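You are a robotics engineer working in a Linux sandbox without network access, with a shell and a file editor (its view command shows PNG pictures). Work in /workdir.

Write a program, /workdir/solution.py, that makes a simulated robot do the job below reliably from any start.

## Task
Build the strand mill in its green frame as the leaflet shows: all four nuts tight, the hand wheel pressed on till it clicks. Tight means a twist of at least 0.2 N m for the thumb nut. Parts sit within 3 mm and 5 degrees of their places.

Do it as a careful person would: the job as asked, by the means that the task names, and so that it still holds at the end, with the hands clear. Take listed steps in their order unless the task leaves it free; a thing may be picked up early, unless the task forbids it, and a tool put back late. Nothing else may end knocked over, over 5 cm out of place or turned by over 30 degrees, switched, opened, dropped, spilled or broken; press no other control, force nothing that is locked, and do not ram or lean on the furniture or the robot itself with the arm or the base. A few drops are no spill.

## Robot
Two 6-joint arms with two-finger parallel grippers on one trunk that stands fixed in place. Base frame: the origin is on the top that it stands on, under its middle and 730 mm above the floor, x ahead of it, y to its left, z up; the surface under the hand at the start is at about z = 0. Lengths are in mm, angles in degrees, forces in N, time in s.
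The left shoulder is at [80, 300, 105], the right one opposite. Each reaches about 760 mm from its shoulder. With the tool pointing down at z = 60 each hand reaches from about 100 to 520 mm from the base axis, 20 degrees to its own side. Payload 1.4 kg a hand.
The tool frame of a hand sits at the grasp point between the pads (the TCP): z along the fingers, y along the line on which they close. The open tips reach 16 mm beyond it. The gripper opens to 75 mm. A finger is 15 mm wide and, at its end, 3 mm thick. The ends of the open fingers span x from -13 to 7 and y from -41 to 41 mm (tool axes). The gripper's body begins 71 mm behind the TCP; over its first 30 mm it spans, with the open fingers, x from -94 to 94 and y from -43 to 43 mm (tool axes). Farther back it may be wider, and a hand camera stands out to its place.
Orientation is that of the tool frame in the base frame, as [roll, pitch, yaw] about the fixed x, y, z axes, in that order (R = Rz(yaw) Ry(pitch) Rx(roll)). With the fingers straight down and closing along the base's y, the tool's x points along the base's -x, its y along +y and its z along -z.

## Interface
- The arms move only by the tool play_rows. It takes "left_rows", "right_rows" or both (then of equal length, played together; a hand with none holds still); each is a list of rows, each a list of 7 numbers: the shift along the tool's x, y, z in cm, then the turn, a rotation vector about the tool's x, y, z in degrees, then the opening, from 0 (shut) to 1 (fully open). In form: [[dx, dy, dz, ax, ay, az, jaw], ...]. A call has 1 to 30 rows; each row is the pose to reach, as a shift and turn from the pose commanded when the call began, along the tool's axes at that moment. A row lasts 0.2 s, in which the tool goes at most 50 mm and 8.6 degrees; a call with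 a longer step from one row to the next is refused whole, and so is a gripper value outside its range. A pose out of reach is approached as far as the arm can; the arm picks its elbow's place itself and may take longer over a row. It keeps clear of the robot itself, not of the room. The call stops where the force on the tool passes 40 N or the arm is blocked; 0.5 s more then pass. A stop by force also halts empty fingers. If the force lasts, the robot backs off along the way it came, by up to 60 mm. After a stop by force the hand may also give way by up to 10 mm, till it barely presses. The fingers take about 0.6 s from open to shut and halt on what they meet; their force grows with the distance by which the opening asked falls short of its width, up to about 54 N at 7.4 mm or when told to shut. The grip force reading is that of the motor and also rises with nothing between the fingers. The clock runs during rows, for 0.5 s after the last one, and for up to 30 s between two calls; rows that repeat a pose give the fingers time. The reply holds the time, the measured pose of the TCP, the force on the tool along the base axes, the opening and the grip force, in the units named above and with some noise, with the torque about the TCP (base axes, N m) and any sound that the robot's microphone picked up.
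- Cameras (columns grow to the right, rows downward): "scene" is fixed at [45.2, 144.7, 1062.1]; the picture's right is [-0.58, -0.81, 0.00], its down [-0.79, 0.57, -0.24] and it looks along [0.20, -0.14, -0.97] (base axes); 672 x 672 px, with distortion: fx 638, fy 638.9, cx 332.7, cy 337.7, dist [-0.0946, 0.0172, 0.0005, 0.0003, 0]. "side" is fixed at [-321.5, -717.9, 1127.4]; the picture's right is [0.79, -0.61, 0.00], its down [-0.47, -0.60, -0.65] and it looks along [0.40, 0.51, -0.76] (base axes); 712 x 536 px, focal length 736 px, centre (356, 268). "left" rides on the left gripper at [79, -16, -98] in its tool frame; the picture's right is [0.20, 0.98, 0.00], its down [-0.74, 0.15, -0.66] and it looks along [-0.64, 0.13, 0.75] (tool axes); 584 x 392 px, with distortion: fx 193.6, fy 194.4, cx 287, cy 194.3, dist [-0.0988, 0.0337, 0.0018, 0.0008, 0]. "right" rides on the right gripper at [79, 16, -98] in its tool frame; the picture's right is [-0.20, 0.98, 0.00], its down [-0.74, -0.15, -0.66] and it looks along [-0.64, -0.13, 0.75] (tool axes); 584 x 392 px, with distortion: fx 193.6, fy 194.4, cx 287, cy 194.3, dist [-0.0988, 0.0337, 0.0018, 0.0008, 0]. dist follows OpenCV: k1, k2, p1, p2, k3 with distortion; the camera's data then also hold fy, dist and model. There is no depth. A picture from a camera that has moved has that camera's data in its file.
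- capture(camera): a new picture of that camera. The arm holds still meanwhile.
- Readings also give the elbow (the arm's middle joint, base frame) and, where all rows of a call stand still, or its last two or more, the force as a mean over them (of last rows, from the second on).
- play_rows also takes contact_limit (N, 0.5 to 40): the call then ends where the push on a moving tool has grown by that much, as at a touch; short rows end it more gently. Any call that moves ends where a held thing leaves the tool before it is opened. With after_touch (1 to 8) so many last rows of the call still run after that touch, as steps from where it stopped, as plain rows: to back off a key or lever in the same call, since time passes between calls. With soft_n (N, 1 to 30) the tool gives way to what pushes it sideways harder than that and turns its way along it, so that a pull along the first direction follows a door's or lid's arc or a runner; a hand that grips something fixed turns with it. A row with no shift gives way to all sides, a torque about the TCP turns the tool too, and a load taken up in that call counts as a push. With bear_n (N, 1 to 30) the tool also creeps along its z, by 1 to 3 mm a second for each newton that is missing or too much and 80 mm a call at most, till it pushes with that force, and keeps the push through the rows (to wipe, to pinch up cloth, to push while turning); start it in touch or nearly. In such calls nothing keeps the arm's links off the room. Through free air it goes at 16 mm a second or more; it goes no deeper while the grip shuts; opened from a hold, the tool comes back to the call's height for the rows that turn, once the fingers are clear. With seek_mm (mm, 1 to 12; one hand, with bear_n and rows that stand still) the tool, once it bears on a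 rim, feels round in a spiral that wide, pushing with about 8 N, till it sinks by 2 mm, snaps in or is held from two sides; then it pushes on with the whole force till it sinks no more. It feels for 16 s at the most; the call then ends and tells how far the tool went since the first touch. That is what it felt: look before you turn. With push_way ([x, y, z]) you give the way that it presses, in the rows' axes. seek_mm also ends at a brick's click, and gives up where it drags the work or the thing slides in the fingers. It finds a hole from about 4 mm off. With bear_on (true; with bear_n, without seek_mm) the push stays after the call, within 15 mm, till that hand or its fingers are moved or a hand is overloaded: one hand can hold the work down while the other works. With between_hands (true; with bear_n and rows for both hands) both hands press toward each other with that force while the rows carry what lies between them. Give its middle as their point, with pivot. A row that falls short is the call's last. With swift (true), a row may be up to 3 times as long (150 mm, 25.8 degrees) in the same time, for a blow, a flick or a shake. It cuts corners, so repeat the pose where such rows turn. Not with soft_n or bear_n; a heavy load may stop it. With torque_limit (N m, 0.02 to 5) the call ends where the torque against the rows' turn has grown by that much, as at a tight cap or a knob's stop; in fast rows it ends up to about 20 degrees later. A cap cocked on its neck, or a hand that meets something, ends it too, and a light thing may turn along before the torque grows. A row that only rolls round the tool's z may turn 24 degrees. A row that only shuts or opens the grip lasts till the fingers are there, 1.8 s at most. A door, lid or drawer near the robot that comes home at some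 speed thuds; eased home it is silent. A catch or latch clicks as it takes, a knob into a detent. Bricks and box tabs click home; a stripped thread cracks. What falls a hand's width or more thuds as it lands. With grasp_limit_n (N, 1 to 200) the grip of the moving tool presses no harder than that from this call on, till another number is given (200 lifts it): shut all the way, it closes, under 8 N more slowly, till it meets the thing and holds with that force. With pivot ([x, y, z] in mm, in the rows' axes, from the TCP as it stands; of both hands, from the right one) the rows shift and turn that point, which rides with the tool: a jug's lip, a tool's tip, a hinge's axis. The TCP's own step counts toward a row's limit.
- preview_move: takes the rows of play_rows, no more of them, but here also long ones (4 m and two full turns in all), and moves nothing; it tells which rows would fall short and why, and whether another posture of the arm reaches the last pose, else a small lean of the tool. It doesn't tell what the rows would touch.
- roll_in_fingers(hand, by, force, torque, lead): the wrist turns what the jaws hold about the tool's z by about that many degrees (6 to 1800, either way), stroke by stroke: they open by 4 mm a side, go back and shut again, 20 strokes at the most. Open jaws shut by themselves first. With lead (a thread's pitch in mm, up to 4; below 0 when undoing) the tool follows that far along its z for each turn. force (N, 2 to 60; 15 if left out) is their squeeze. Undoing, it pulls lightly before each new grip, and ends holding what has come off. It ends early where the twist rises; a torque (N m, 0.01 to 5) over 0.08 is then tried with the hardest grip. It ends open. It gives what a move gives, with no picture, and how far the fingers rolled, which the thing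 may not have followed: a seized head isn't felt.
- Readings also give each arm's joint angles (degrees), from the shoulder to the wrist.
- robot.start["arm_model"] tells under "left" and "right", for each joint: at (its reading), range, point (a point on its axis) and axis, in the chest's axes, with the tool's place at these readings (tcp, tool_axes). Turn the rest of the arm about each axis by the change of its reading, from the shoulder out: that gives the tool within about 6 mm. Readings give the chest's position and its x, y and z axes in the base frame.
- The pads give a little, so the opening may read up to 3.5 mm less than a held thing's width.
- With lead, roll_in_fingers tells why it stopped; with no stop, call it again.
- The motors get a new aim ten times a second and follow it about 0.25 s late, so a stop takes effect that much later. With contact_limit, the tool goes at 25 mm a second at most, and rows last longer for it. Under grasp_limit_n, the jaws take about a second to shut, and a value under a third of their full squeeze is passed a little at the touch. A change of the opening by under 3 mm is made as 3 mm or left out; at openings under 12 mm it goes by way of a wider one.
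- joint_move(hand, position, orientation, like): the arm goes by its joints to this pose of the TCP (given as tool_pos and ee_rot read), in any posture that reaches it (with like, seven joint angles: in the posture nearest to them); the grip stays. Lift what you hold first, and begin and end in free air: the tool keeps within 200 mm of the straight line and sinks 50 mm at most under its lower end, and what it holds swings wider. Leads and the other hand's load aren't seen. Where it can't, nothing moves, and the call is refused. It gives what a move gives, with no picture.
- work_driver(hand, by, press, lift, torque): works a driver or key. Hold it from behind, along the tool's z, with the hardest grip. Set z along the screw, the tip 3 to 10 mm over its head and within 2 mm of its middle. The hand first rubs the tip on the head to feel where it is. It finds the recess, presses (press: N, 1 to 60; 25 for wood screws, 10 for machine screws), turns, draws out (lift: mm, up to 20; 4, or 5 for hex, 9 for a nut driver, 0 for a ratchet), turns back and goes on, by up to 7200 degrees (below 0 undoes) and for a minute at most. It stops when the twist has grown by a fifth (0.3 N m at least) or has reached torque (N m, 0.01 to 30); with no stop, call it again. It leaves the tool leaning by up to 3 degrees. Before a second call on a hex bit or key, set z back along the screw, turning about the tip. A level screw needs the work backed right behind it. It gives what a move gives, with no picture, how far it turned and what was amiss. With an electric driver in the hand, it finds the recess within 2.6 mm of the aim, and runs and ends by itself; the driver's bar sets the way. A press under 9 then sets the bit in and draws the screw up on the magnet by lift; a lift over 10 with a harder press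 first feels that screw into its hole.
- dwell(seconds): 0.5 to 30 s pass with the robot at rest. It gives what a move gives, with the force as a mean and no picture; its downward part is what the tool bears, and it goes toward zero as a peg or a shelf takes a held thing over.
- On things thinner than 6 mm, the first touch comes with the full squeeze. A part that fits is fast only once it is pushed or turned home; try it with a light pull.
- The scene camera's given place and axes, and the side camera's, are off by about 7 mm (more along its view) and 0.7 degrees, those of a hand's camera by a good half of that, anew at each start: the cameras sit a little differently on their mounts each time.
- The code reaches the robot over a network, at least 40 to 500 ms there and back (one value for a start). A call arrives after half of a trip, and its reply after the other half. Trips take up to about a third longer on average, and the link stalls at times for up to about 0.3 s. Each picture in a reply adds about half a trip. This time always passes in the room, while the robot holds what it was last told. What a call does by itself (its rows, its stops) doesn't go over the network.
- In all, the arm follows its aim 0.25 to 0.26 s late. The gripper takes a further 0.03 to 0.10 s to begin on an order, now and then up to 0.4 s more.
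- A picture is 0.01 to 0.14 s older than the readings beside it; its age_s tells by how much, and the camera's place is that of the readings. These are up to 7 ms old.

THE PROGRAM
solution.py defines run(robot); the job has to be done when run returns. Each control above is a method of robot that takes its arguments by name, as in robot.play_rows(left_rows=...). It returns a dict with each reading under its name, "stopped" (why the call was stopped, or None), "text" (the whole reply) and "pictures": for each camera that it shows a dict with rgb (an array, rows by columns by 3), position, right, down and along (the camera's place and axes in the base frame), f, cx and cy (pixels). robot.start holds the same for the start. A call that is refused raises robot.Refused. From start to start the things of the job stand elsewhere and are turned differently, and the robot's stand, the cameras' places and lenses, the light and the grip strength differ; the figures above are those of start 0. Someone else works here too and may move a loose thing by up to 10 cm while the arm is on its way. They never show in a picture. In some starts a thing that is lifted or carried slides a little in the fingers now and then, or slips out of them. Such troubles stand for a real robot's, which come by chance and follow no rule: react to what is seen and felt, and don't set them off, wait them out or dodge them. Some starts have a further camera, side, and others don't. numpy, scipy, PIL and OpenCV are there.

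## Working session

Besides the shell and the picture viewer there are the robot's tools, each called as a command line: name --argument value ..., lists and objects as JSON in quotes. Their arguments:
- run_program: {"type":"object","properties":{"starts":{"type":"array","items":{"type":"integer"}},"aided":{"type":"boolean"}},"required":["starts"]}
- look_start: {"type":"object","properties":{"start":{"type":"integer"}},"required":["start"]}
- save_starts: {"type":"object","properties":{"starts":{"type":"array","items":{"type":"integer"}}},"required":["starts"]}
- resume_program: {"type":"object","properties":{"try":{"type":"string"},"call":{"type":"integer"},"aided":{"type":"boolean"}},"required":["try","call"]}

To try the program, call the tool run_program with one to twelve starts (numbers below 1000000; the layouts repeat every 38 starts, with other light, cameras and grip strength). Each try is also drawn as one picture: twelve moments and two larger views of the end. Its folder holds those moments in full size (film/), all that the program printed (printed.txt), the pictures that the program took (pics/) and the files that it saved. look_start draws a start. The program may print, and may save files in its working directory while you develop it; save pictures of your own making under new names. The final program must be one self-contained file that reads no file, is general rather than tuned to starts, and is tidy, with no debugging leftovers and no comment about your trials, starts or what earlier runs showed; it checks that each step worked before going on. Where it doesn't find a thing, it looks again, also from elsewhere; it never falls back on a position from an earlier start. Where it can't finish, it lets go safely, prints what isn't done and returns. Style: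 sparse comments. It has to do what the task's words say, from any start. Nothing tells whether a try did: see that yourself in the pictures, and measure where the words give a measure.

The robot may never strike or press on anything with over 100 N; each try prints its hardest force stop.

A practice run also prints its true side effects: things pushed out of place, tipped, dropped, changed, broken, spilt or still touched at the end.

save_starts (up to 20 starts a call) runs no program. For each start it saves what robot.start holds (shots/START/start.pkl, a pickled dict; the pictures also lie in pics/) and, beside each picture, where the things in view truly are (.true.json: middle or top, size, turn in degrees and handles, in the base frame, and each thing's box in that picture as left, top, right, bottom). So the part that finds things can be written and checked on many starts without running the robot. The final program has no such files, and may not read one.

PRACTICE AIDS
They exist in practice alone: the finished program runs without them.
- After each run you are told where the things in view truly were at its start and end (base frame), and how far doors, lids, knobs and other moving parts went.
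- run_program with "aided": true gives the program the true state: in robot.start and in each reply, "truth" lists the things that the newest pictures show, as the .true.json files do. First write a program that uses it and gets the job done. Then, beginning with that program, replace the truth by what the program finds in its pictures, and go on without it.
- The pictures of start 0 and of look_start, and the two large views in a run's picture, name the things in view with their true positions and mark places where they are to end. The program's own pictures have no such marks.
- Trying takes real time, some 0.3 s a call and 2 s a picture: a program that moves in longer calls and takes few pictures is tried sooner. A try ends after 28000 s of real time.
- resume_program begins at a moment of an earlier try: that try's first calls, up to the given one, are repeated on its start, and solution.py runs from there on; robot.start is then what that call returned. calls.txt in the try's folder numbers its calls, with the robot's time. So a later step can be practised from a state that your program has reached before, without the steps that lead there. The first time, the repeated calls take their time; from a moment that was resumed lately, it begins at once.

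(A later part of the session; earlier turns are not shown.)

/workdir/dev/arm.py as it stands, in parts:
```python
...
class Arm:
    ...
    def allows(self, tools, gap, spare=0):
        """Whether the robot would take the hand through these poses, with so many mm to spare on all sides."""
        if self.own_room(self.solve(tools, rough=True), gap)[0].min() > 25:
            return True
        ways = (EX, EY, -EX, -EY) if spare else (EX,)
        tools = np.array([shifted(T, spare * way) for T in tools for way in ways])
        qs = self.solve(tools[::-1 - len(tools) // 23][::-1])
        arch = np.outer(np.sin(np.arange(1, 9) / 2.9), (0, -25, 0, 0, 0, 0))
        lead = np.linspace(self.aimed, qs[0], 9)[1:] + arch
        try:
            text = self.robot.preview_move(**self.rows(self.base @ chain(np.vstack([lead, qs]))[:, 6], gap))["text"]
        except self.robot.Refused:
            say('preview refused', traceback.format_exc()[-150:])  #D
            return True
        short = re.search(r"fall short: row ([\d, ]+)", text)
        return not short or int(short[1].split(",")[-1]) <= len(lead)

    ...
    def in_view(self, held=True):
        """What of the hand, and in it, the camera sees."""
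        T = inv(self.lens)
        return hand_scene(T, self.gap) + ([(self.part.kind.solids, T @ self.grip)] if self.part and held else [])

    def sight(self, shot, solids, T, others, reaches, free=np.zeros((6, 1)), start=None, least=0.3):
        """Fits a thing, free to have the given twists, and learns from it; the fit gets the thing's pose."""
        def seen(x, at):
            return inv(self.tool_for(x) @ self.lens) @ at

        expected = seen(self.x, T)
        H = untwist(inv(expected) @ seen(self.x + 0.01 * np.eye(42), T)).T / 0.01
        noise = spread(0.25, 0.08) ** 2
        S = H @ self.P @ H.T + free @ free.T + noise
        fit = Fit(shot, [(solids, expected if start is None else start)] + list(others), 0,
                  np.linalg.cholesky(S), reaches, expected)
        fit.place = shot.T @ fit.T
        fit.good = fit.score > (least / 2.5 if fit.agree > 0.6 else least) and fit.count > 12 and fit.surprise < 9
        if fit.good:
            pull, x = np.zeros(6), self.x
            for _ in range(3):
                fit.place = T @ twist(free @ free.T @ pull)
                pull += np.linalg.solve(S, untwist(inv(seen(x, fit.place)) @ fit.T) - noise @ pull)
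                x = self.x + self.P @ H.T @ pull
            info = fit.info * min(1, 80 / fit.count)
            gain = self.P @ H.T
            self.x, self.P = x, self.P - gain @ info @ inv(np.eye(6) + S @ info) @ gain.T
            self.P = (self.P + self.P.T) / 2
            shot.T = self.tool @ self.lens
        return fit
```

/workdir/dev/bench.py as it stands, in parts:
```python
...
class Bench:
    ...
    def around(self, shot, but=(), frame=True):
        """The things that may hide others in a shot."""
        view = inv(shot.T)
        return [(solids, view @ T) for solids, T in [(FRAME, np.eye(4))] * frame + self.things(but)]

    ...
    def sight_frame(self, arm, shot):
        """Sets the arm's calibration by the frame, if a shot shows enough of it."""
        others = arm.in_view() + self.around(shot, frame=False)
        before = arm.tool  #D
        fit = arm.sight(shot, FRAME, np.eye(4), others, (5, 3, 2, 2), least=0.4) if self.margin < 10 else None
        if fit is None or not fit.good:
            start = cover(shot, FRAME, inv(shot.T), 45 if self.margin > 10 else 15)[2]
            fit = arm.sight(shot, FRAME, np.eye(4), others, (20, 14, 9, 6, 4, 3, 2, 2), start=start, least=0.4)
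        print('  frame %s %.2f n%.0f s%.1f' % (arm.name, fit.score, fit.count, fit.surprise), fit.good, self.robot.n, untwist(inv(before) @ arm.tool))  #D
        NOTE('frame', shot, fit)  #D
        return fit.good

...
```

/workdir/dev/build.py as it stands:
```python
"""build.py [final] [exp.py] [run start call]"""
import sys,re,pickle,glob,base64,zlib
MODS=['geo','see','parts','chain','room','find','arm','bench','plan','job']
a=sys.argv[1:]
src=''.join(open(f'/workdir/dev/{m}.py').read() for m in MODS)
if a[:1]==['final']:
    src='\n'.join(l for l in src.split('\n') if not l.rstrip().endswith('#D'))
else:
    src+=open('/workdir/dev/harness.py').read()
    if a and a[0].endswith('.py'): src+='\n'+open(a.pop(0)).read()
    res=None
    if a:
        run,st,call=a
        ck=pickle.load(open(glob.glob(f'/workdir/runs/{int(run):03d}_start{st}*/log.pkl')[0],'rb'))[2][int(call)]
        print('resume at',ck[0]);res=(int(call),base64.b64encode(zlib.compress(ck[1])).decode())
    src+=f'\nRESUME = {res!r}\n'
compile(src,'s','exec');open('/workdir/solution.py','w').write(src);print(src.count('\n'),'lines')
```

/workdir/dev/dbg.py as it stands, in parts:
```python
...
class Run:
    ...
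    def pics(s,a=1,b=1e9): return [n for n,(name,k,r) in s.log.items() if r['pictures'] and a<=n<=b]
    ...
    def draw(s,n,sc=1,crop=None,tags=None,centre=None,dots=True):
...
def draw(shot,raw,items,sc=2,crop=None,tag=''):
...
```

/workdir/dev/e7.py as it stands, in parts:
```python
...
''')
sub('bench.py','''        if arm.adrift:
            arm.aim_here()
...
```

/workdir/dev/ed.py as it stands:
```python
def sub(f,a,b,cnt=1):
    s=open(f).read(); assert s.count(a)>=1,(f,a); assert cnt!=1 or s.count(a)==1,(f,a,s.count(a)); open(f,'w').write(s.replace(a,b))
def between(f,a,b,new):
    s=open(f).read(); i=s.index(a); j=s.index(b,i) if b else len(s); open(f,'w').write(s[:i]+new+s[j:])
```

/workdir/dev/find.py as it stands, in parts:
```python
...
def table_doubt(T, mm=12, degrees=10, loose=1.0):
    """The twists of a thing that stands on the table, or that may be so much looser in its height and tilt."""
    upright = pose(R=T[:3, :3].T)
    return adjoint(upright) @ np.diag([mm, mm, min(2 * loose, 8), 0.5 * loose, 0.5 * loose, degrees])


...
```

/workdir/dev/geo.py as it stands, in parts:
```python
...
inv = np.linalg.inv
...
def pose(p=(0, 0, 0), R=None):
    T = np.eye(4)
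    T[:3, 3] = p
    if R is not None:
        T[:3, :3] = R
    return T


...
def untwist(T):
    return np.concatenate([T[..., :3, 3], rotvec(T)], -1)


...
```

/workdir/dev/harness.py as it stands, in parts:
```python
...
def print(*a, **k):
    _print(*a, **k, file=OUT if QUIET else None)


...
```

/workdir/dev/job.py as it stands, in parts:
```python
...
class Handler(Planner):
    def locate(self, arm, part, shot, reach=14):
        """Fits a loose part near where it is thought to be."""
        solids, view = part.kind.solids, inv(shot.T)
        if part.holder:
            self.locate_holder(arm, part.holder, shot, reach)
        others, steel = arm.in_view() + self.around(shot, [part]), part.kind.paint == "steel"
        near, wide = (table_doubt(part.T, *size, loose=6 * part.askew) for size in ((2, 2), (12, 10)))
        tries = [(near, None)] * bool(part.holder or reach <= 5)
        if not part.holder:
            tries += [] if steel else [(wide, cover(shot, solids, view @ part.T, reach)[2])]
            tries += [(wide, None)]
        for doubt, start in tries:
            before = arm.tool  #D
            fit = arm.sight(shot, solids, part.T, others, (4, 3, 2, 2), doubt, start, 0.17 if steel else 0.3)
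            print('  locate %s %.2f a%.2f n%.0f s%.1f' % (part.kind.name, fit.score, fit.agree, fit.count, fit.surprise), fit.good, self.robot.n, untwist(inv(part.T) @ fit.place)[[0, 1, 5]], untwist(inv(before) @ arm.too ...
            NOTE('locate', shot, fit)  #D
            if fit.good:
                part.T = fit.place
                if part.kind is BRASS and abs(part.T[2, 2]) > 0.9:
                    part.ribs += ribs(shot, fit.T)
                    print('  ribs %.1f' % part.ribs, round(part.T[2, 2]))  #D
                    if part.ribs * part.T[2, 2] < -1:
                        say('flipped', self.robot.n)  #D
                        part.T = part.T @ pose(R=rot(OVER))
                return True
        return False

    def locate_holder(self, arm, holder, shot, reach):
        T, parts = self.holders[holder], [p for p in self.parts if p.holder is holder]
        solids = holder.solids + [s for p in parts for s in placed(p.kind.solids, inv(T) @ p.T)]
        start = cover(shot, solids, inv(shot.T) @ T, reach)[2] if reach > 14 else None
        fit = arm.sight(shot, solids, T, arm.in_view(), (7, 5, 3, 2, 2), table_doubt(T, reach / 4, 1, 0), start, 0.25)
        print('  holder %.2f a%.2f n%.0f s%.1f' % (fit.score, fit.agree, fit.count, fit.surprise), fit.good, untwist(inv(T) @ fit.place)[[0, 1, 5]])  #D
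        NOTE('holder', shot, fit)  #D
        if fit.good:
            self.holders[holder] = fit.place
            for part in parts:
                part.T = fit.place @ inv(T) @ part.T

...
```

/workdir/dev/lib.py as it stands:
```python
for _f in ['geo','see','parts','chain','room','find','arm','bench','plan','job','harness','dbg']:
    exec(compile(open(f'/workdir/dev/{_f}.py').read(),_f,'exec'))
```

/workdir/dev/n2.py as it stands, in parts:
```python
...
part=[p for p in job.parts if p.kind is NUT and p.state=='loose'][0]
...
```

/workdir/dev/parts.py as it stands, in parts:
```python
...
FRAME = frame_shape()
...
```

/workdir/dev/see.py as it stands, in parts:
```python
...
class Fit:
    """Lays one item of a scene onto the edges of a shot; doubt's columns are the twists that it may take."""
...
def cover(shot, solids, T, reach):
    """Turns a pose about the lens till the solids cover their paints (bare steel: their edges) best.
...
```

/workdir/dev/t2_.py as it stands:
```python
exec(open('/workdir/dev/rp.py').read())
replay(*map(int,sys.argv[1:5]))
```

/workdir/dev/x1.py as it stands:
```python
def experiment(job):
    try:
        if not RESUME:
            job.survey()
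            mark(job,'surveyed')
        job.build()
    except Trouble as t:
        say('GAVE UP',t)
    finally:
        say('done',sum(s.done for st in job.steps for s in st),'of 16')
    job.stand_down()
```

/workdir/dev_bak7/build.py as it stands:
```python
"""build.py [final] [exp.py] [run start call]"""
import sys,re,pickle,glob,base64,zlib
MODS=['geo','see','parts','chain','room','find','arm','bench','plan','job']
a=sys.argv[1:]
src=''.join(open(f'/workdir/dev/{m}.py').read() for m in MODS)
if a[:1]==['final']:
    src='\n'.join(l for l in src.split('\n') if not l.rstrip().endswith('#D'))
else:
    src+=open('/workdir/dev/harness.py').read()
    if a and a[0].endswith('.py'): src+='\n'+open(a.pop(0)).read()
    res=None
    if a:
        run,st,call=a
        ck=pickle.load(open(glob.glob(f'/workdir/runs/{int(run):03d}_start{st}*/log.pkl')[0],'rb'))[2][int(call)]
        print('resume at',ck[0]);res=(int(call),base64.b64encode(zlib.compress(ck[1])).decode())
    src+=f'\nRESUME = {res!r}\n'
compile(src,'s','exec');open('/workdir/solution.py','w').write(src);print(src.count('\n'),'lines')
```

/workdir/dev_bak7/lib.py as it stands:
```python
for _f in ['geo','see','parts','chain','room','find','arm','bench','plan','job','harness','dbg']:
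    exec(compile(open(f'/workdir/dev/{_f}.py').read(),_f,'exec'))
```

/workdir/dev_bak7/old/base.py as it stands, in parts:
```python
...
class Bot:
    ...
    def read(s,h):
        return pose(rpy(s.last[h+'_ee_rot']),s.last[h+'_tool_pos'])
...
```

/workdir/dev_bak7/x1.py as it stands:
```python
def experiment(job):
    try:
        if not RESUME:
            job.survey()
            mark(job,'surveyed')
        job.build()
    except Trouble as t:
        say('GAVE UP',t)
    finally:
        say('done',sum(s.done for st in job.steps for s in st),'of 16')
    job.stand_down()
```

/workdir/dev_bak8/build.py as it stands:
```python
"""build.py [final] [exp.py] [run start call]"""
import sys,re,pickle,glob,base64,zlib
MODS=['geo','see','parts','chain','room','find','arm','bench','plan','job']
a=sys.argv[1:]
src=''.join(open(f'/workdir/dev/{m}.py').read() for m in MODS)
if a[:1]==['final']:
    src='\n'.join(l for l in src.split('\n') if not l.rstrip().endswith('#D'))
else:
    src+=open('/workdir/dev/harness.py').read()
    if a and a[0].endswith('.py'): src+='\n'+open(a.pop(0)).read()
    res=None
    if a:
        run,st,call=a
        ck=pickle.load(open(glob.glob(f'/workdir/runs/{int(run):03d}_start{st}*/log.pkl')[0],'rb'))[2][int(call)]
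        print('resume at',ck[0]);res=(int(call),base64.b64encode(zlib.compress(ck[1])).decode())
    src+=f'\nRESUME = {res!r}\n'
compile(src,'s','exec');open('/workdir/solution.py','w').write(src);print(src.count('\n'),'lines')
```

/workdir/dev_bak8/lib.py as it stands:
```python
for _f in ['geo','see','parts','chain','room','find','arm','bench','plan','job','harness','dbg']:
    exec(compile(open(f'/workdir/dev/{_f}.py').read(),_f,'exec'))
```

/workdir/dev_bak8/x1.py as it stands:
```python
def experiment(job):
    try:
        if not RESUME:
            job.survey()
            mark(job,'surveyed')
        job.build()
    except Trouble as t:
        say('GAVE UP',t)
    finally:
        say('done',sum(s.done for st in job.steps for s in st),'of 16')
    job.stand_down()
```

```bash
cd /workdir/dev; cat > e9.py <<'EOF'
from ed import *
sub('arm.py','''    def sight(self, shot, solids, T, others, reaches, free=np.zeros((6, 1)), start=None, least=0.3):
        """Fits a thing, free to have the given twists, and learns from it; the fit gets the thing's pose."""
''','''    def sight(self, shot, solids, T, others, searches, free=np.zeros((6, 1)), least=0.3):
        """Fits a thing, free to have the given twists, and learns from it; the fit gets the thing's pose.
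        The searches, each a first guess and its reaches, are tried till one is convincing."""
''')
sub('arm.py','''        fit = Fit(shot, [(solids, expected if start is None else start)] + list(others), 0,
                  np.linalg.cholesky(S), reaches, expected)
''','''        fit = None
        for start, reaches in searches:
            new = Fit(shot, [(solids, expected if start is None else start)] + list(others), 0,
                      np.linalg.cholesky(S), reaches, expected)
            if fit is not None: print('   rival %.2f n%.0f s%.1f / %.2f n%.0f s%.1f' % (fit.score, fit.count, fit.surprise, new.score, new.count, new.surprise), untwist(inv(fit.T) @ new.T))  #D
            if fit is None or new.surprise < 9 and (new.count > 1.15 * fit.count or fit.surprise >= 9):
                fit = new
            if fit.score > 0.55 and fit.surprise < 9:
                break
''')
between('bench.py','''        others = arm.in_view() + self.around(shot, frame=False)
''','''        print('  frame %s''','''        def searches():
            if self.margin < 10:
                yield None, (5, 3, 2, 2)
                yield None, (14, 9, 6, 4, 3, 2, 2)
            yield cover(shot, FRAME, inv(shot.T), 45 if self.margin > 10 else 15)[2], (20, 14, 9, 6, 4, 3, 2, 2)

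        before = arm.tool  #D
        fit = arm.sight(shot, FRAME, np.eye(4), arm.in_view() + self.around(shot, frame=False), searches(), least=0.4)
''')
sub('job.py','''fit = arm.sight(shot, solids, part.T, others, (4, 3, 2, 2), doubt, start, 0.17 if steel else 0.3)''','''fit = arm.sight(shot, solids, part.T, others, [(start, (4, 3, 2, 2))], doubt, 0.17 if steel else 0.3)''')
sub('job.py','''        fit = arm.sight(shot, solids, T, arm.in_view(), (7, 5, 3, 2, 2), table_doubt(T, reach / 4, 1, 0), start, 0.25)
''','''        doubt = table_doubt(T, reach / 4, 1, 0)
        fit = arm.sight(shot, solids, T, arm.in_view(), [(start, (7, 5, 3, 2, 2))], doubt, 0.25)
''')
EOF
cat ed.py; cp bench.py /tmp/bench.bak; python3 e9.py; sed -n '/def sight_frame/,/return fit.good/p' bench.py; python3 t2_.py 47 185 921 943 | grep -v "review\|locate" | cut -c1-150
```

```text
def sub(f,a,b,cnt=1):
    s=open(f).read(); assert s.count(a)>=1,(f,a); assert cnt!=1 or s.count(a)==1,(f,a,s.count(a)); open(f,'w').write(s.replace(a,b))
def between(f,a,b,new):
    s=open(f).read(); i=s.index(a); j=s.index(b,i) if b else len(s); open(f,'w').write(s[:i]+new+s[j:])
    def sight_frame(self, arm, shot):
        """Sets the arm's calibration by the frame, if a shot shows enough of it."""
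        def searches():
            if self.margin < 10:
                yield None, (5, 3, 2, 2)
                yield None, (14, 9, 6, 4, 3, 2, 2)
            yield cover(shot, FRAME, inv(shot.T), 45 if self.margin > 10 else 15)[2], (20, 14, 9, 6, 4, 3, 2, 2)

        before = arm.tool  #D
        fit = arm.sight(shot, FRAME, np.eye(4), arm.in_view() + self.around(shot, frame=False), searches(), least=0.4)
        print('  frame %s %.2f n%.0f s%.1f' % (arm.name, fit.score, fit.count, fit.surprise), fit.good, self.robot.n, untwist(inv(before) @ arm.tool))  #D
        NOTE('frame', shot, fit)  #D
        return fit.good
plan hand wheel [-276.53 -211.97   24.5 ] right hand wheel 9 0.0
  gap 51.8 54 59.0
  grip 0.37 n77 s1.5 934 [-0.59 -0.02  0.55  0.02 -0.39 -0.02] free 0.42 n84 [-1.68 -0.24  2.56  0.05 -0.66 -0.01]
   rival 0.22 n56 s1.6 / 0.75 n180 s2.7 [ 0.6   0.92 11.79  0.86 -0.83  0.28]
  frame right 0.75 n180 s2.7 True 941 [-0.77 -7.46 -3.05  0.64 -0.73 -0.33]
  grip 0.52 n101 s2.1 941 [ 0.34 -0.18 -1.04  0.21 -0.24 -0.17] free 0.54 n106 [ 0.67 -0.05 -1.66  0.35 -0.57 -0.33]
  hover 31 -> [-4.67 -3.42 -5.79 -1.41 -0.13 -0.58]Traceback (most recent call last):
  File "/workdir/dev/t2_.py", line 2, in <module>
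    replay(*map(int,sys.argv[1:5]))
    ~~~~~~^^^^^^^^^^^^^^^^^^^^^^^^^
  File "<string>", line 18, in replay
  File "job", line 533, in build
  File "job", line 519, in fill
  File "job", line 485, in advance
  File "job", line 385, in press_on
  File "job", line 251, in approach
  File "job", line 197, in hover
  File "arm", line 162, in reach
  File "arm", line 156, in slide
  File "arm", line 149, in follow
  File "arm", line 109, in run
  File "<string>", line 10, in call
AssertionError: (943, 'capture', 'play_rows')
```

```bash
cd /workdir/dev; python3 build.py x1.py; rm -rf ../dev_bak9; mkdir ../dev_bak9; cp *.py ../dev_bak9/; du -sh ../runs; df -h /workdir | tail -1
```

```text
2567 lines
15G	../runs
/dev/vda        252G   19G   63G  24% /
```

run_program --starts '[187,189,193,217,220,223,218,215]' --aided true

```text
start 187: the program ran to its end; ended at 2064 s after 971 calls; force stops 0; side effects: none; picture: runs/048_start187/film.png
truly, at the start (base frame, mm): brass bearing block middle [410.0, 197.0, 13.0], turned 84.0 degrees; black spacer block middle [402.0, 121.0, 16.0], turned 82.0 degrees; brass bearing block middle [283.0, 87.0, 13.0], turned -100.0 degrees; brass bearing block middle [208.0, -62.0, 13.0], turned 135.0 degrees; black spacer block middle [436.0, -65.0, 16.0], turned 74.0 degrees; brass bearing block middle [331.0, 105.0, 13.0], turned -88.0 degrees; steel roller middle [253.0, 234.0, 25.0], turned 0.0 degrees; red rubber roller middle [317.0, 245.0, 25.0], turned 0.0 degrees; clamp bar middle [365.0, -246.0, 18.0], turned -90.0 degrees; clamp bar middle [365.0, -304.0, 18.0], turned -90.0 degrees; blue strand guide middle [335.0, -410.0, 46.0], turned -90.0 degrees; thumb nut middle [248.0, -221.0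, 8.0], turned -95.0 degrees; thumb nut middle [183.0, -172.0, 8.0], turned 34.0 degrees; thumb nut middle [440.0, -156.0, 8.0], turned 29.0 degrees; thumb nut middle [364.0, -520.0, 8.0], turned 172.0 degrees; wooden hand wheel middle [176.0, -438.0, 16.0], turned -30.0 degrees
truly, at the end (base frame, mm): brass bearing block middle [335.0, -135.0, 58.0], turned -90.0 degrees; black spacer block middle [335.0, -45.0, 87.0], turned 90.0 degrees; brass bearing block middle [335.0, -45.0, 58.0], turned 90.0 degrees; black spacer block middle [335.0, -135.0, 87.0], turned 90.0 degrees; steel roller middle [335.0, -99.0, 71.0], turned -180.0 degrees; red rubber roller middle [335.0, -91.0, 102.0], turned 0.0 degrees; clamp bar middle [335.0, -45.0, 132.0], turned -90.0 degrees; clamp bar middle [335.0, -134.0, 132.0], turned -90.0 degrees; blue strand guide middle [276.0, -90.0, 57.0], turned 90.0 degrees; thumb nut middle [309.0, -45.0, 144.0], turned 157.0 degrees; thumb nut middle [309.0, -135.0, 144.0], turned 6.0 degrees; thumb nut middle [361.0, -45.0, 144.0], turned -79.0 degrees; thumb nut middle [361.0, -135.0, 144.0], turned 105.0 degrees; wooden hand wheel middle [336.0, -169.0, 71.0], turned 0.0 degrees
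set down brass block [-179.56  102.41] -5 87
set down spacer block [-179.29    2.41] -3 217
!stopped 867 stopped in row 4 (right hand): the held thing left the tool; the commanded pose is now the measured 
TROUBLE 867 the right arm stopped in row 4 (right hand): the held thing left the tool; the commanded p
!sound 936 snap
done 16 of 16
calls 971 cpu 67

start 189: the program ran to its end; ended at 1662 s after 1035 calls; force stops 0; side effects: none; picture: runs/048_start189/film.png
truly, at the start (base frame, mm): brass bearing block middle [212.0, 102.0, 13.0], turned -5.0 degrees; black spacer block middle [164.0, -72.0, 16.0], turned -53.0 degrees; brass bearing block middle [372.0, 180.0, 13.0], turned -62.0 degrees; brass bearing block middle [216.0, 45.0, 13.0], turned -155.0 degrees; black spacer block middle [401.0, 130.0, 16.0], turned -146.0 degrees; brass bearing block middle [229.0, 156.0, 13.0], turned -103.0 degrees; steel roller middle [253.0, 334.0, 25.0], turned 0.0 degrees; red rubber roller middle [317.0, 345.0, 25.0], turned 0.0 degrees; clamp bar middle [365.0, -146.0, 18.0], turned -90.0 degrees; clamp bar middle [365.0, -204.0, 18.0], turned -90.0 degrees; blue strand guide middle [335.0, -310.0, 46.0], turned -90.0 degrees; thumb nut middle [203.0, -20.0, 8.0], turned -76.0 degrees; thumb nut middle [254.0, -160.0, 8.0], turned 134.0 degrees; thumb nut middle [176.0, -388.0, 8.0], turned -117.0 degrees; thumb nut middle [401.0, -313.0, 8.0], turned -22.0 degrees; wooden hand wheel middle [247.0, -276.0, 16.0], turned -141.0 degrees
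truly, at the end (base frame, mm): brass bearing block middle [335.0, 55.0, 58.0], turned 90.0 degrees; black spacer block middle [335.0, -35.0, 87.0], turned -90.0 degrees; brass bearing block middle [335.0, -35.0, 115.0], turned -91.0 degrees; brass bearing block middle [335.0, -35.0, 58.0], turned 90.0 degrees; black spacer block middle [335.0, 55.0, 87.0], turned -90.0 degrees; brass bearing block middle [335.0, 55.0, 115.0], turned -90.0 degrees; steel roller middle [335.0, 1.0, 71.0], turned 0.0 degrees; red rubber roller middle [335.0, 11.0, 102.0], turned -180.0 degrees; clamp bar middle [334.0, 54.0, 132.0], turned -90.0 degrees; clamp bar middle [335.0, -36.0, 132.0], turned -90.0 degrees; blue strand guide middle [276.0, 10.0, 57.0], turned 90.0 degrees; thumb nut middle [309.0, 55.0, 144.0], turned -144.0 degrees; thumb nut middle [361.0, 55.0, 144.0], turned 94.0 degrees; thumb nut middle [361.0, -35.0, 144.0], turned -92.0 degrees; thumb nut middle [309.0, -35.0, 144.0], turned -100.0 degrees; wooden hand wheel middle [336.0, -69.0, 71.0], turned -180.0 degrees
TROUBLE 64 the brass block does not lie as it did
forget brass block [-118.87   35.23   13.  ] 70
part brass block [-135.94   97.25   13.  ] 115 1.0 0.46 0.37 70
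peck upper right brass block [0. 0.] [ 0.24 -0.31] 1.3 321
!sound 998 snap
peck strand guide [0. 0.] [-0.35 -0.61] -2.1 1024
done 16 of 16
calls 1035 cpu 61

start 193: the program ran to its end; ended at 2011 s after 1024 calls; force stops 0; side effects: none; picture: runs/048_start193/film.png
truly, at the start (base frame, mm): brass bearing block middle [383.0, 419.0, 13.0], turned -139.0 degrees; black spacer block middle [166.0, 208.0, 16.0], turned -63.0 degrees; brass bearing block middle [457.0, 274.0, 13.0], turned -147.0 degrees; brass bearing block middle [462.0, 202.0, 13.0], turned 20.0 degrees; black spacer block middle [501.0, 235.0, 16.0], turned 53.0 degrees; brass bearing block middle [571.0, 242.0, 13.0], turned -102.0 degrees; steel roller middle [557.0, 411.0, 25.0], turned -45.0 degrees; red rubber roller middle [610.0, 373.0, 25.0], turned -45.0 degrees; clamp bar middle [296.0, -8.0, 18.0], turned -135.0 degrees; clamp bar middle [255.0, -49.0, 18.0], turned -135.0 degrees; blue strand guide middle [159.0, -103.0, 46.0], turned -135.0 degrees; thumb nut middle [190.0, 360.0, 8.0], turned 107.0 degrees; thumb nut middle [303.0, 338.0, 8.0], turned 9.0 degrees; thumb nut middle [205.0, -216.0, 8.0], turned -92.0 degrees; thumb nut middle [254.0, 172.0, 8.0], turned 159.0 degrees; wooden hand wheel middle [87.0, 121.0, 16.0], turned -98.0 degrees
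truly, at the end (base frame, mm): brass bearing block middle [354.0, 92.0, 58.0], turned -135.0 degrees; black spacer block middle [418.0, 156.0, 87.0], turned -135.0 degrees; brass bearing block middle [417.0, 155.0, 115.0], turned -135.0 degrees; brass bearing block middle [418.0, 156.0, 58.0], turned 45.0 degrees; black spacer block middle [354.0, 92.0, 87.0], turned 45.0 degrees; brass bearing block middle [354.0, 92.0, 115.0], turned -135.0 degrees; steel roller middle [379.0, 117.0, 71.0], turned 135.0 degrees; red rubber roller middle [385.0, 123.0, 102.0], turned 135.0 degrees; clamp bar middle [417.0, 156.0, 132.0], turned -136.0 degrees; clamp bar middle [353.0, 92.0, 132.0], turned -134.0 degrees; blue strand guide middle [344.0, 165.0, 57.0], turned 45.0 degrees; thumb nut middle [372.0, 74.0, 144.0], turned -60.0 degrees; thumb nut middle [399.0, 174.0, 144.0], turned -54.0 degrees; thumb nut middle [436.0, 137.0, 144.0], turned -152.0 degrees; thumb nut middle [335.0, 110.0, 144.0], turned 107.0 degrees; wooden hand wheel middle [330.0, 68.0, 71.0], turned -45.0 degrees
set down thumb nut [ -94.29 -248.94] -5 816
peck hand wheel [0. 0.] [ 1.52 -0.94] -4.3 970
!sound 986 snap
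done 16 of 16
calls 1024 cpu 63

start 217: the program ran to its end; ended at 1606 s after 918 calls; force stops 0; side effects: none; picture: runs/048_start217/film.png
truly, at the start (base frame, mm): brass bearing block middle [432.0, 369.0, 13.0], turned -52.0 degrees; black spacer block middle [459.0, 220.0, 16.0], turned 76.0 degrees; brass bearing block middle [420.0, 294.0, 13.0], turned -161.0 degrees; brass bearing block middle [306.0, 471.0, 13.0], turned 17.0 degrees; black spacer block middle [543.0, 229.0, 16.0], turned -110.0 degrees; brass bearing block middle [508.0, 276.0, 13.0], turned -162.0 degrees; steel roller middle [557.0, 411.0, 25.0], turned -45.0 degrees; red rubber roller middle [610.0, 373.0, 25.0], turned -45.0 degrees; clamp bar middle [296.0, -8.0, 18.0], turned -135.0 degrees; clamp bar middle [255.0, -49.0, 18.0], turned -135.0 degrees; blue strand guide middle [159.0, -103.0, 46.0], turned -135.0 degrees; thumb nut middle [277.0, 192.0, 8.0], turned 5.0 degrees; thumb nut middle [244.0, 257.0, 8.0], turned 42.0 degrees; thumb nut middle [66.0, -139.0, 8.0], turned 12.0 degrees; thumb nut middle [309.0, 293.0, 8.0], turned 123.0 degrees; wooden hand wheel middle [119.0, 59.0, 16.0], turned 131.0 degrees
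truly, at the end (base frame, mm): brass bearing block middle [418.0, 156.0, 58.0], turned -135.0 degrees; black spacer block middle [418.0, 156.0, 87.0], turned 45.0 degrees; brass bearing block middle [417.0, 156.0, 115.0], turned -135.0 degrees; brass bearing block middle [354.0, 92.0, 58.0], turned -135.0 degrees; black spacer block middle [354.0, 92.0, 87.0], turned -135.0 degrees; brass bearing block middle [354.0, 92.0, 115.0], turned -134.0 degrees; steel roller middle [379.0, 117.0, 71.0], turned 135.0 degrees; red rubber roller middle [386.0, 124.0, 102.0], turned 135.0 degrees; clamp bar middle [417.0, 156.0, 132.0], turned -135.0 degrees; clamp bar middle [353.0, 93.0, 132.0], turned -135.0 degrees; blue strand guide middle [344.0, 165.0, 57.0], turned 45.0 degrees; thumb nut middle [399.0, 174.0, 144.0], turned -51.0 degrees; thumb nut middle [372.0, 74.0, 144.0], turned -97.0 degrees; thumb nut middle [436.0, 137.0, 144.0], turned 37.0 degrees; thumb nut middle [335.0, 110.0, 144.0], turned 85.0 degrees; wooden hand wheel middle [330.0, 68.0, 71.0], turned 135.0 degrees
doubt red roller 0.16 n30 [ 0.28 -0.08 -0.68] 249
doubt back left thumb nut 0.19 n20 [0.04 0.05 0.24] 755
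!sound 885 snap
done 16 of 16
calls 918 cpu 56

start 220: the program ran to its end; ended at 1808 s after 1028 calls; force stops 0; side effects: none; picture: runs/048_start220/film.png
truly, at the start (base frame, mm): brass bearing block middle [336.0, 362.0, 13.0], turned 111.0 degrees; black spacer block middle [241.0, 289.0, 16.0], turned -94.0 degrees; brass bearing block middle [383.0, 171.0, 13.0], turned -128.0 degrees; brass bearing block middle [74.0, 86.0, 13.0], turned -96.0 degrees; black spacer block middle [282.0, 219.0, 16.0], turned -43.0 degrees; brass bearing block middle [214.0, 188.0, 13.0], turned -67.0 degrees; steel roller middle [203.0, 384.0, 25.0], turned 0.0 degrees; red rubber roller middle [267.0, 395.0, 25.0], turned 0.0 degrees; clamp bar middle [315.0, -96.0, 18.0], turned -90.0 degrees; clamp bar middle [315.0, -154.0, 18.0], turned -90.0 degrees; blue strand guide middle [285.0, -260.0, 46.0], turned -90.0 degrees; thumb nut middle [381.0, 118.0, 8.0], turned -87.0 degrees; thumb nut middle [195.0, -219.0, 8.0], turned -134.0 degrees; thumb nut middle [147.0, 99.0, 8.0], turned -140.0 degrees; thumb nut middle [401.0, -216.0, 8.0], turned -108.0 degrees; wooden hand wheel middle [14.0, -106.0, 16.0], turned 124.0 degrees
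truly, at the end (base frame, mm): brass bearing block middle [285.0, 105.0, 58.0], turned 90.0 degrees; black spacer block middle [285.0, 15.0, 87.0], turned 90.0 degrees; brass bearing block middle [285.0, 105.0, 115.0], turned -90.0 degrees; brass bearing block middle [285.0, 15.0, 58.0], turned -90.0 degrees; black spacer block middle [285.0, 105.0, 87.0], turned -90.0 degrees; brass bearing block middle [285.0, 15.0, 115.0], turned -90.0 degrees; steel roller middle [285.0, 51.0, 71.0], turned -180.0 degrees; red rubber roller middle [285.0, 60.0, 102.0], turned -180.0 degrees; clamp bar middle [285.0, 105.0, 132.0], turned -90.0 degrees; clamp bar middle [284.0, 15.0, 132.0], turned -90.0 degrees; blue strand guide middle [227.0, 60.0, 57.0], turned 90.0 degrees; thumb nut middle [259.0, 105.0, 144.0], turned -19.0 degrees; thumb nut middle [311.0, 15.0, 144.0], turned -115.0 degrees; thumb nut middle [311.0, 105.0, 144.0], turned 169.0 degrees; thumb nut middle [259.0, 15.0, 144.0], turned 153.0 degrees; wooden hand wheel middle [285.0, -19.0, 71.0], turned 0.0 degrees
rocked lower left brass block 3 65 1.5 53
rocked lower left brass block 2 49 3.1 56
slid spacer block 153 [ 2.5  -0.1   2.08 -0.27  0.26  0.02]
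!stopped 909 stopped in row 29 (right hand): the held thing left the tool; the commanded pose is now the measured
TROUBLE 909 the right arm stopped in row 29 (right hand): the held thing left the tool; the commanded 
forget hand wheel [   0.93 -114.12   88.89] 909
part hand wheel [  79.19 -157.03   24.5 ] -8 1.0 0.92 0.69 912
set down hand wheel [ 72.39 189.13] -3 952
slid hand wheel 968 [-2.4  -0.08  2.11 -0.08  7.4  -0.55]
!sound 991 snap
done 16 of 16
calls 1028 cpu 97

start 223: the program ran to its end; ended at 1666 s after 985 calls; force stops 0; side effects: none; picture: runs/048_start223/film.png
truly, at the start (base frame, mm): brass bearing block middle [223.0, 64.0, 13.0], turned 45.0 degrees; black spacer block middle [158.0, 307.0, 16.0], turned -121.0 degrees; brass bearing block middle [425.0, 257.0, 13.0], turned -103.0 degrees; brass bearing block middle [225.0, 180.0, 13.0], turned -89.0 degrees; black spacer block middle [213.0, 316.0, 16.0], turned -53.0 degrees; brass bearing block middle [309.0, 282.0, 13.0], turned -113.0 degrees; steel roller middle [253.0, 434.0, 25.0], turned 0.0 degrees; red rubber roller middle [317.0, 445.0, 25.0], turned 0.0 degrees; clamp bar middle [365.0, -46.0, 18.0], turned -90.0 degrees; clamp bar middle [365.0, -104.0, 18.0], turned -90.0 degrees; blue strand guide middle [335.0, -210.0, 46.0], turned -90.0 degrees; thumb nut middle [158.0, 148.0, 8.0], turned 121.0 degrees; thumb nut middle [201.0, 223.0, 8.0], turned 83.0 degrees; thumb nut middle [236.0, -148.0, 8.0], turned -47.0 degrees; thumb nut middle [448.0, 39.0, 8.0], turned 105.0 degrees; wooden hand wheel middle [59.0, -101.0, 16.0], turned -29.0 degrees
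truly, at the end (base frame, mm): brass bearing block middle [335.0, 65.0, 58.0], turned 90.0 degrees; black spacer block middle [335.0, 65.0, 87.0], turned 90.0 degrees; brass bearing block middle [335.0, 155.0, 115.0], turned -90.0 degrees; brass bearing block middle [335.0, 155.0, 58.0], turned -90.0 degrees; black spacer block middle [335.0, 155.0, 87.0], turned -90.0 degrees; brass bearing block middle [335.0, 65.0, 115.0], turned -90.0 degrees; steel roller middle [335.0, 101.0, 71.0], turned 0.0 degrees; red rubber roller middle [335.0, 109.0, 102.0], turned 180.0 degrees; clamp bar middle [335.0, 154.0, 132.0], turned -90.0 degrees; clamp bar middle [336.0, 65.0, 132.0], turned -91.0 degrees; blue strand guide middle [277.0, 110.0, 57.0], turned -90.0 degrees; thumb nut middle [309.0, 65.0, 144.0], turned 76.0 degrees; thumb nut middle [361.0, 155.0, 144.0], turned 20.0 degrees; thumb nut middle [309.0, 155.0, 144.0], turned 38.0 degrees; thumb nut middle [361.0, 65.0, 144.0], turned 13.0 degrees; wooden hand wheel middle [336.0, 31.0, 71.0], turned -180.0 degrees
set down steel roller [ 97.42 293.56] -3 120
preview refused ~~~~~~^^
Refused: the rows must be a list of 1 to 30 entries

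set down spacer block [-100.85 -157.2 ] -3 228
!stopped 278 stopped in row 9 (left hand): the held thing left the tool; the commanded pose is now the measured o
!sound 278 thud
TROUBLE 278 the left arm stopped in row 9 (left hand): the held thing left the tool; the commanded pos
forget red roller [  9.74 232.86 117.18] 278
part red roller [ 57.62 154.19  15.  ] 104 1.0 0.71 0.59 281
!sound 949 snap
done 16 of 16
calls 985 cpu 69

start 218: the program ran to its end; ended at 2066 s after 1002 calls; force stops 0; side effects: none; picture: runs/048_start218/film.png
truly, at the start (base frame, mm): brass bearing block middle [407.0, 92.0, 13.0], turned -107.0 degrees; black spacer block middle [459.0, -128.0, 16.0], turned -60.0 degrees; brass bearing block middle [354.0, 133.0, 13.0], turned -93.0 degrees; brass bearing block middle [202.0, -24.0, 13.0], turned 50.0 degrees; black spacer block middle [206.0, 164.0, 16.0], turned 162.0 degrees; brass bearing block middle [295.0, 201.0, 13.0], turned -122.0 degrees; steel roller middle [253.0, 334.0, 25.0], turned 0.0 degrees; red rubber roller middle [317.0, 345.0, 25.0], turned 0.0 degrees; clamp bar middle [365.0, -146.0, 18.0], turned -90.0 degrees; clamp bar middle [365.0, -204.0, 18.0], turned -90.0 degrees; blue strand guide middle [335.0, -310.0, 46.0], turned -90.0 degrees; thumb nut middle [217.0, -104.0, 8.0], turned -97.0 degrees; thumb nut middle [286.0, 149.0, 8.0], turned 95.0 degrees; thumb nut middle [209.0, 84.0, 8.0], turned 42.0 degrees; thumb nut middle [33.0, -114.0, 8.0], turned -35.0 degrees; wooden hand wheel middle [394.0, -275.0, 16.0], turned -73.0 degrees
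truly, at the end (base frame, mm): brass bearing block middle [335.0, -35.0, 58.0], turned 90.0 degrees; black spacer block middle [335.0, -35.0, 87.0], turned -90.0 degrees; brass bearing block middle [335.0, 55.0, 115.0], turned -90.0 degrees; brass bearing block middle [335.0, 55.0, 58.0], turned 90.0 degrees; black spacer block middle [335.0, 55.0, 87.0], turned -90.0 degrees; brass bearing block middle [275.0, 150.0, 9.0], turned 62.0 degrees; steel roller middle [335.0, -2.0, 71.0], turned 0.0 degrees; red rubber roller middle [335.0, 10.0, 102.0], turned 180.0 degrees; clamp bar middle [365.0, -146.0, 18.0], turned -90.0 degrees; clamp bar middle [365.0, -204.0, 18.0], turned -90.0 degrees; blue strand guide middle [335.0, -310.0, 46.0], turned -90.0 degrees; thumb nut middle [217.0, -104.0, 8.0], turned -97.0 degrees; thumb nut middle [266.0, 103.0, 8.0], turned 38.0 degrees; thumb nut middle [209.0, 84.0, 8.0], turned 42.0 degrees; thumb nut middle [33.0, -114.0, 8.0], turned -35.0 degrees; wooden hand wheel middle [394.0, -275.0, 16.0], turned -73.0 degrees
slid brass block 90 [-2.22 -0.14 -0.45  0.26 -0.16 -0.25]
set down brass block [-198.39  -14.67] -3 98
rocked lower right brass block 3 51 1.0 131
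!stopped 283 stopped in row 5 (left hand): the held thing left the tool; the commanded pose is now the measured o
TROUBLE 283 the left arm stopped in row 5 (left hand): the held thing left the tool; the commanded pos
forget brass block [-12.41 113.22 127.65] 283
TROUBLE 425 no brass block is to be seen
TROUBLE 473 no brass block is to be seen
TROUBLE 521 no brass block is to be seen
TROUBLE 569 no brass block is to be seen
TROUBLE 617 no brass block is to be seen
TROUBLE 665 no brass block is to be seen
TROUBLE 713 no brass block is to be seen
TROUBLE 761 no brass block is to be seen
TROUBLE 809 no brass block is to be seen
TROUBLE 857 no brass block is to be seen
TROUBLE 905 no brass block is to be seen
TROUBLE 953 no brass block is to be seen
TROUBLE 1001 no brass block is to be seen
GAVE UP no brass block is to be seen
done 7 of 16
calls 1002 cpu 123

start 215: the program ran to its end; ended at 1937 s after 1054 calls; force stops 0; side effects: none; picture: runs/048_start215/film.png
truly, at the start (base frame, mm): brass bearing block middle [218.0, 230.0, 13.0], turned 91.0 degrees; black spacer block middle [392.0, 310.0, 16.0], turned 59.0 degrees; brass bearing block middle [382.0, 243.0, 13.0], turned -111.0 degrees; brass bearing block middle [494.0, 355.0, 13.0], turned 31.0 degrees; black spacer block middle [197.0, 174.0, 16.0], turned -4.0 degrees; brass bearing block middle [269.0, 298.0, 13.0], turned -73.0 degrees; steel roller middle [253.0, 434.0, 25.0], turned 0.0 degrees; red rubber roller middle [317.0, 445.0, 25.0], turned 0.0 degrees; clamp bar middle [365.0, -46.0, 18.0], turned -90.0 degrees; clamp bar middle [365.0, -104.0, 18.0], turned -90.0 degrees; blue strand guide middle [335.0, -210.0, 46.0], turned -90.0 degrees; thumb nut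 middle [409.0, 143.0, 8.0], turned 43.0 degrees; thumb nut middle [458.0, -182.0, 8.0], turned -117.0 degrees; thumb nut middle [121.0, 126.0, 8.0], turned -97.0 degrees; thumb nut middle [119.0, -216.0, 8.0], turned 158.0 degrees; wooden hand wheel middle [423.0, -305.0, 16.0], turned 149.0 degrees
truly, at the end (base frame, mm): brass bearing block middle [335.0, 155.0, 58.0], turned 90.0 degrees; black spacer block middle [335.0, 65.0, 87.0], turned 90.0 degrees; brass bearing block middle [335.0, 155.0, 115.0], turned -90.0 degrees; brass bearing block middle [335.0, 65.0, 58.0], turned 90.0 degrees; black spacer block middle [335.0, 155.0, 87.0], turned 90.0 degrees; brass bearing block middle [335.0, 65.0, 115.0], turned -90.0 degrees; steel roller middle [335.0, 101.0, 71.0], turned 0.0 degrees; red rubber roller middle [335.0, 109.0, 102.0], turned -180.0 degrees; clamp bar middle [336.0, 155.0, 132.0], turned -89.0 degrees; clamp bar middle [336.0, 65.0, 132.0], turned -88.0 degrees; blue strand guide middle [277.0, 110.0, 57.0], turned -90.0 degrees; thumb nut middle [309.0, 65.0, 144.0], turned -8.0 degrees; thumb nut middle [361.0, 65.0, 144.0], turned 155.0 degrees; thumb nut middle [309.0, 155.0, 144.0], turned -160.0 degrees; thumb nut middle [361.0, 155.0, 144.0], turned -132.0 degrees; wooden hand wheel middle [335.0, 31.0, 71.0], turned -180.0 degrees
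!stopped 36 stopped in row 4 (left hand): the held thing left the tool; the commanded pose is now the measured o
TROUBLE 36 the left arm stopped in row 4 (left hand): the held thing left the tool; the commanded pos
forget brass block [-119.31  120.35   45.64] 36
part brass block [-117.22  123.2    13.  ] 179 1.0 0.61 0.19 39
!stopped 56 stopped in row 5 (left hand): the held thing left the tool; the commanded pose is now the measured o
TROUBLE 56 the left arm stopped in row 5 (left hand): the held thing left the tool; the commanded pos
forget brass block [-55.33  99.21 149.95] 56
part brass block [-83.05 108.84  13.  ] -177 1.0 0.51 0.23 59
!stopped 152 stopped in row 5 (left hand): the held thing left the tool; the commanded pose is now the measured o
TROUBLE 152 the left arm stopped in row 5 (left hand): the held thing left the tool; the commanded pos
forget steel roller [-83.76 337.35  52.61] 152
part steel roller [-83.36 339.74  23.71] 0 1.0 0.41 0.62 156
TROUBLE 701 the right arm fell short
TROUBLE 704 the right arm fell short
set down thumb nut [-184.87 -116.41] -3 716
TROUBLE 838 there is no way to take a thumb nut
set down thumb nut [-184.76  -91.41] -3 867
!sound 1011 snap
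done 16 of 16
calls 1054 cpu 206
```

```bash
cd /workdir/dev; sed -i 's|len(tools) // 23|len(tools) // 22|' arm.py; awk '/TROUBLE 283/{f=1} /TROUBLE 425/{f=0} f' ../runs/048_start218/out.txt | grep -v "press\|hover\|frame\|grip\|holder" | cut -c1-150 | head -24; python3 - <<'EOF'
exec(open('/workdir/dev/lib.py').read())
R=Run(48,218)
ps=R.pics(283,300);print(ps)
ims=[R.draw(n,1.3,(750,500),centre=None) for n in ps[:4]]
ims=[cv2.resize(i,(750,500)) for i in ims]
cv2.imwrite('/workdir/m1.png',np.vstack([np.hstack(ims[:2]),np.hstack(ims[2:])]))
R=Run(48,187)
print([(x['centre']) for n in sorted(R.log)[-120:] for x in R.log[n][2].get('truth') or [] if 'brass' in x['name'] and x['centre'][2]>100][-3:])
EOF
```

```text
>> TROUBLE 283 the left arm stopped in row 5 (left hand): the held thing left the tool; the commanded pos
>> forget brass block [-12.41 113.22 127.65] 283
  review brass block [ 16.81 123.56  13.  ] 0.27
  review thumb nut [-119.48 -115.23    8.  ] 0.39
  review thumb nut [-125.16   77.02    8.  ] 0.33
  review thumb nut [-48.3  141.09   8.  ] 0.24
  review thumb nut [-301.48 -122.24    8.  ] 0.37
  review hand wheel [  59.41 -283.76   24.5 ] 0.48
  spot brass block [ -6.44  37.19 112.9 ] m0 s0.04 h-0.99 286
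  spot brass block [ -5.85 -31.45 115.77] m0 s0.00 h-1.00 286
  review brass block [ 19.59 122.49  13.  ] 0.14
  review thumb nut [-117.64 -114.43    8.  ] 0.19
  review thumb nut [-125.38   72.3     8.  ] 0.25
  review thumb nut [-48.3  141.09   8.  ] 0.16
  spot brass block [ -4.14  39.96 123.72] m0 s0.00 h-0.35 288
  spot brass block [ -4.14  39.96 123.72] m0 s0.00 h-0.35 288
  review brass block [ 17.78 122.5   13.  ] 0.08
  review thumb nut [-125.55   75.44    8.  ] 0.16
  review thumb nut [-48.3  141.09   8.  ] 0.12
  spot brass block [  7.62  42.38 122.6 ] m0 s0.00 h-0.21 290
  spot brass block [  7.62  42.38 122.6 ] m0 s0.00 h-0.21 290
  review brass block [ 18.86 124.47  13.  ] 0.26
  review thumb nut [-117.02 -110.19    8.  ] 0.37
  review thumb nut [-123.09   76.97    8.  ] 0.33
[286, 288, 290, 293, 296, 299]
[[335.0, -45.0, 115.0], [335.0, -135.0, 115.0], [335.0, -45.0, 115.0]]
```

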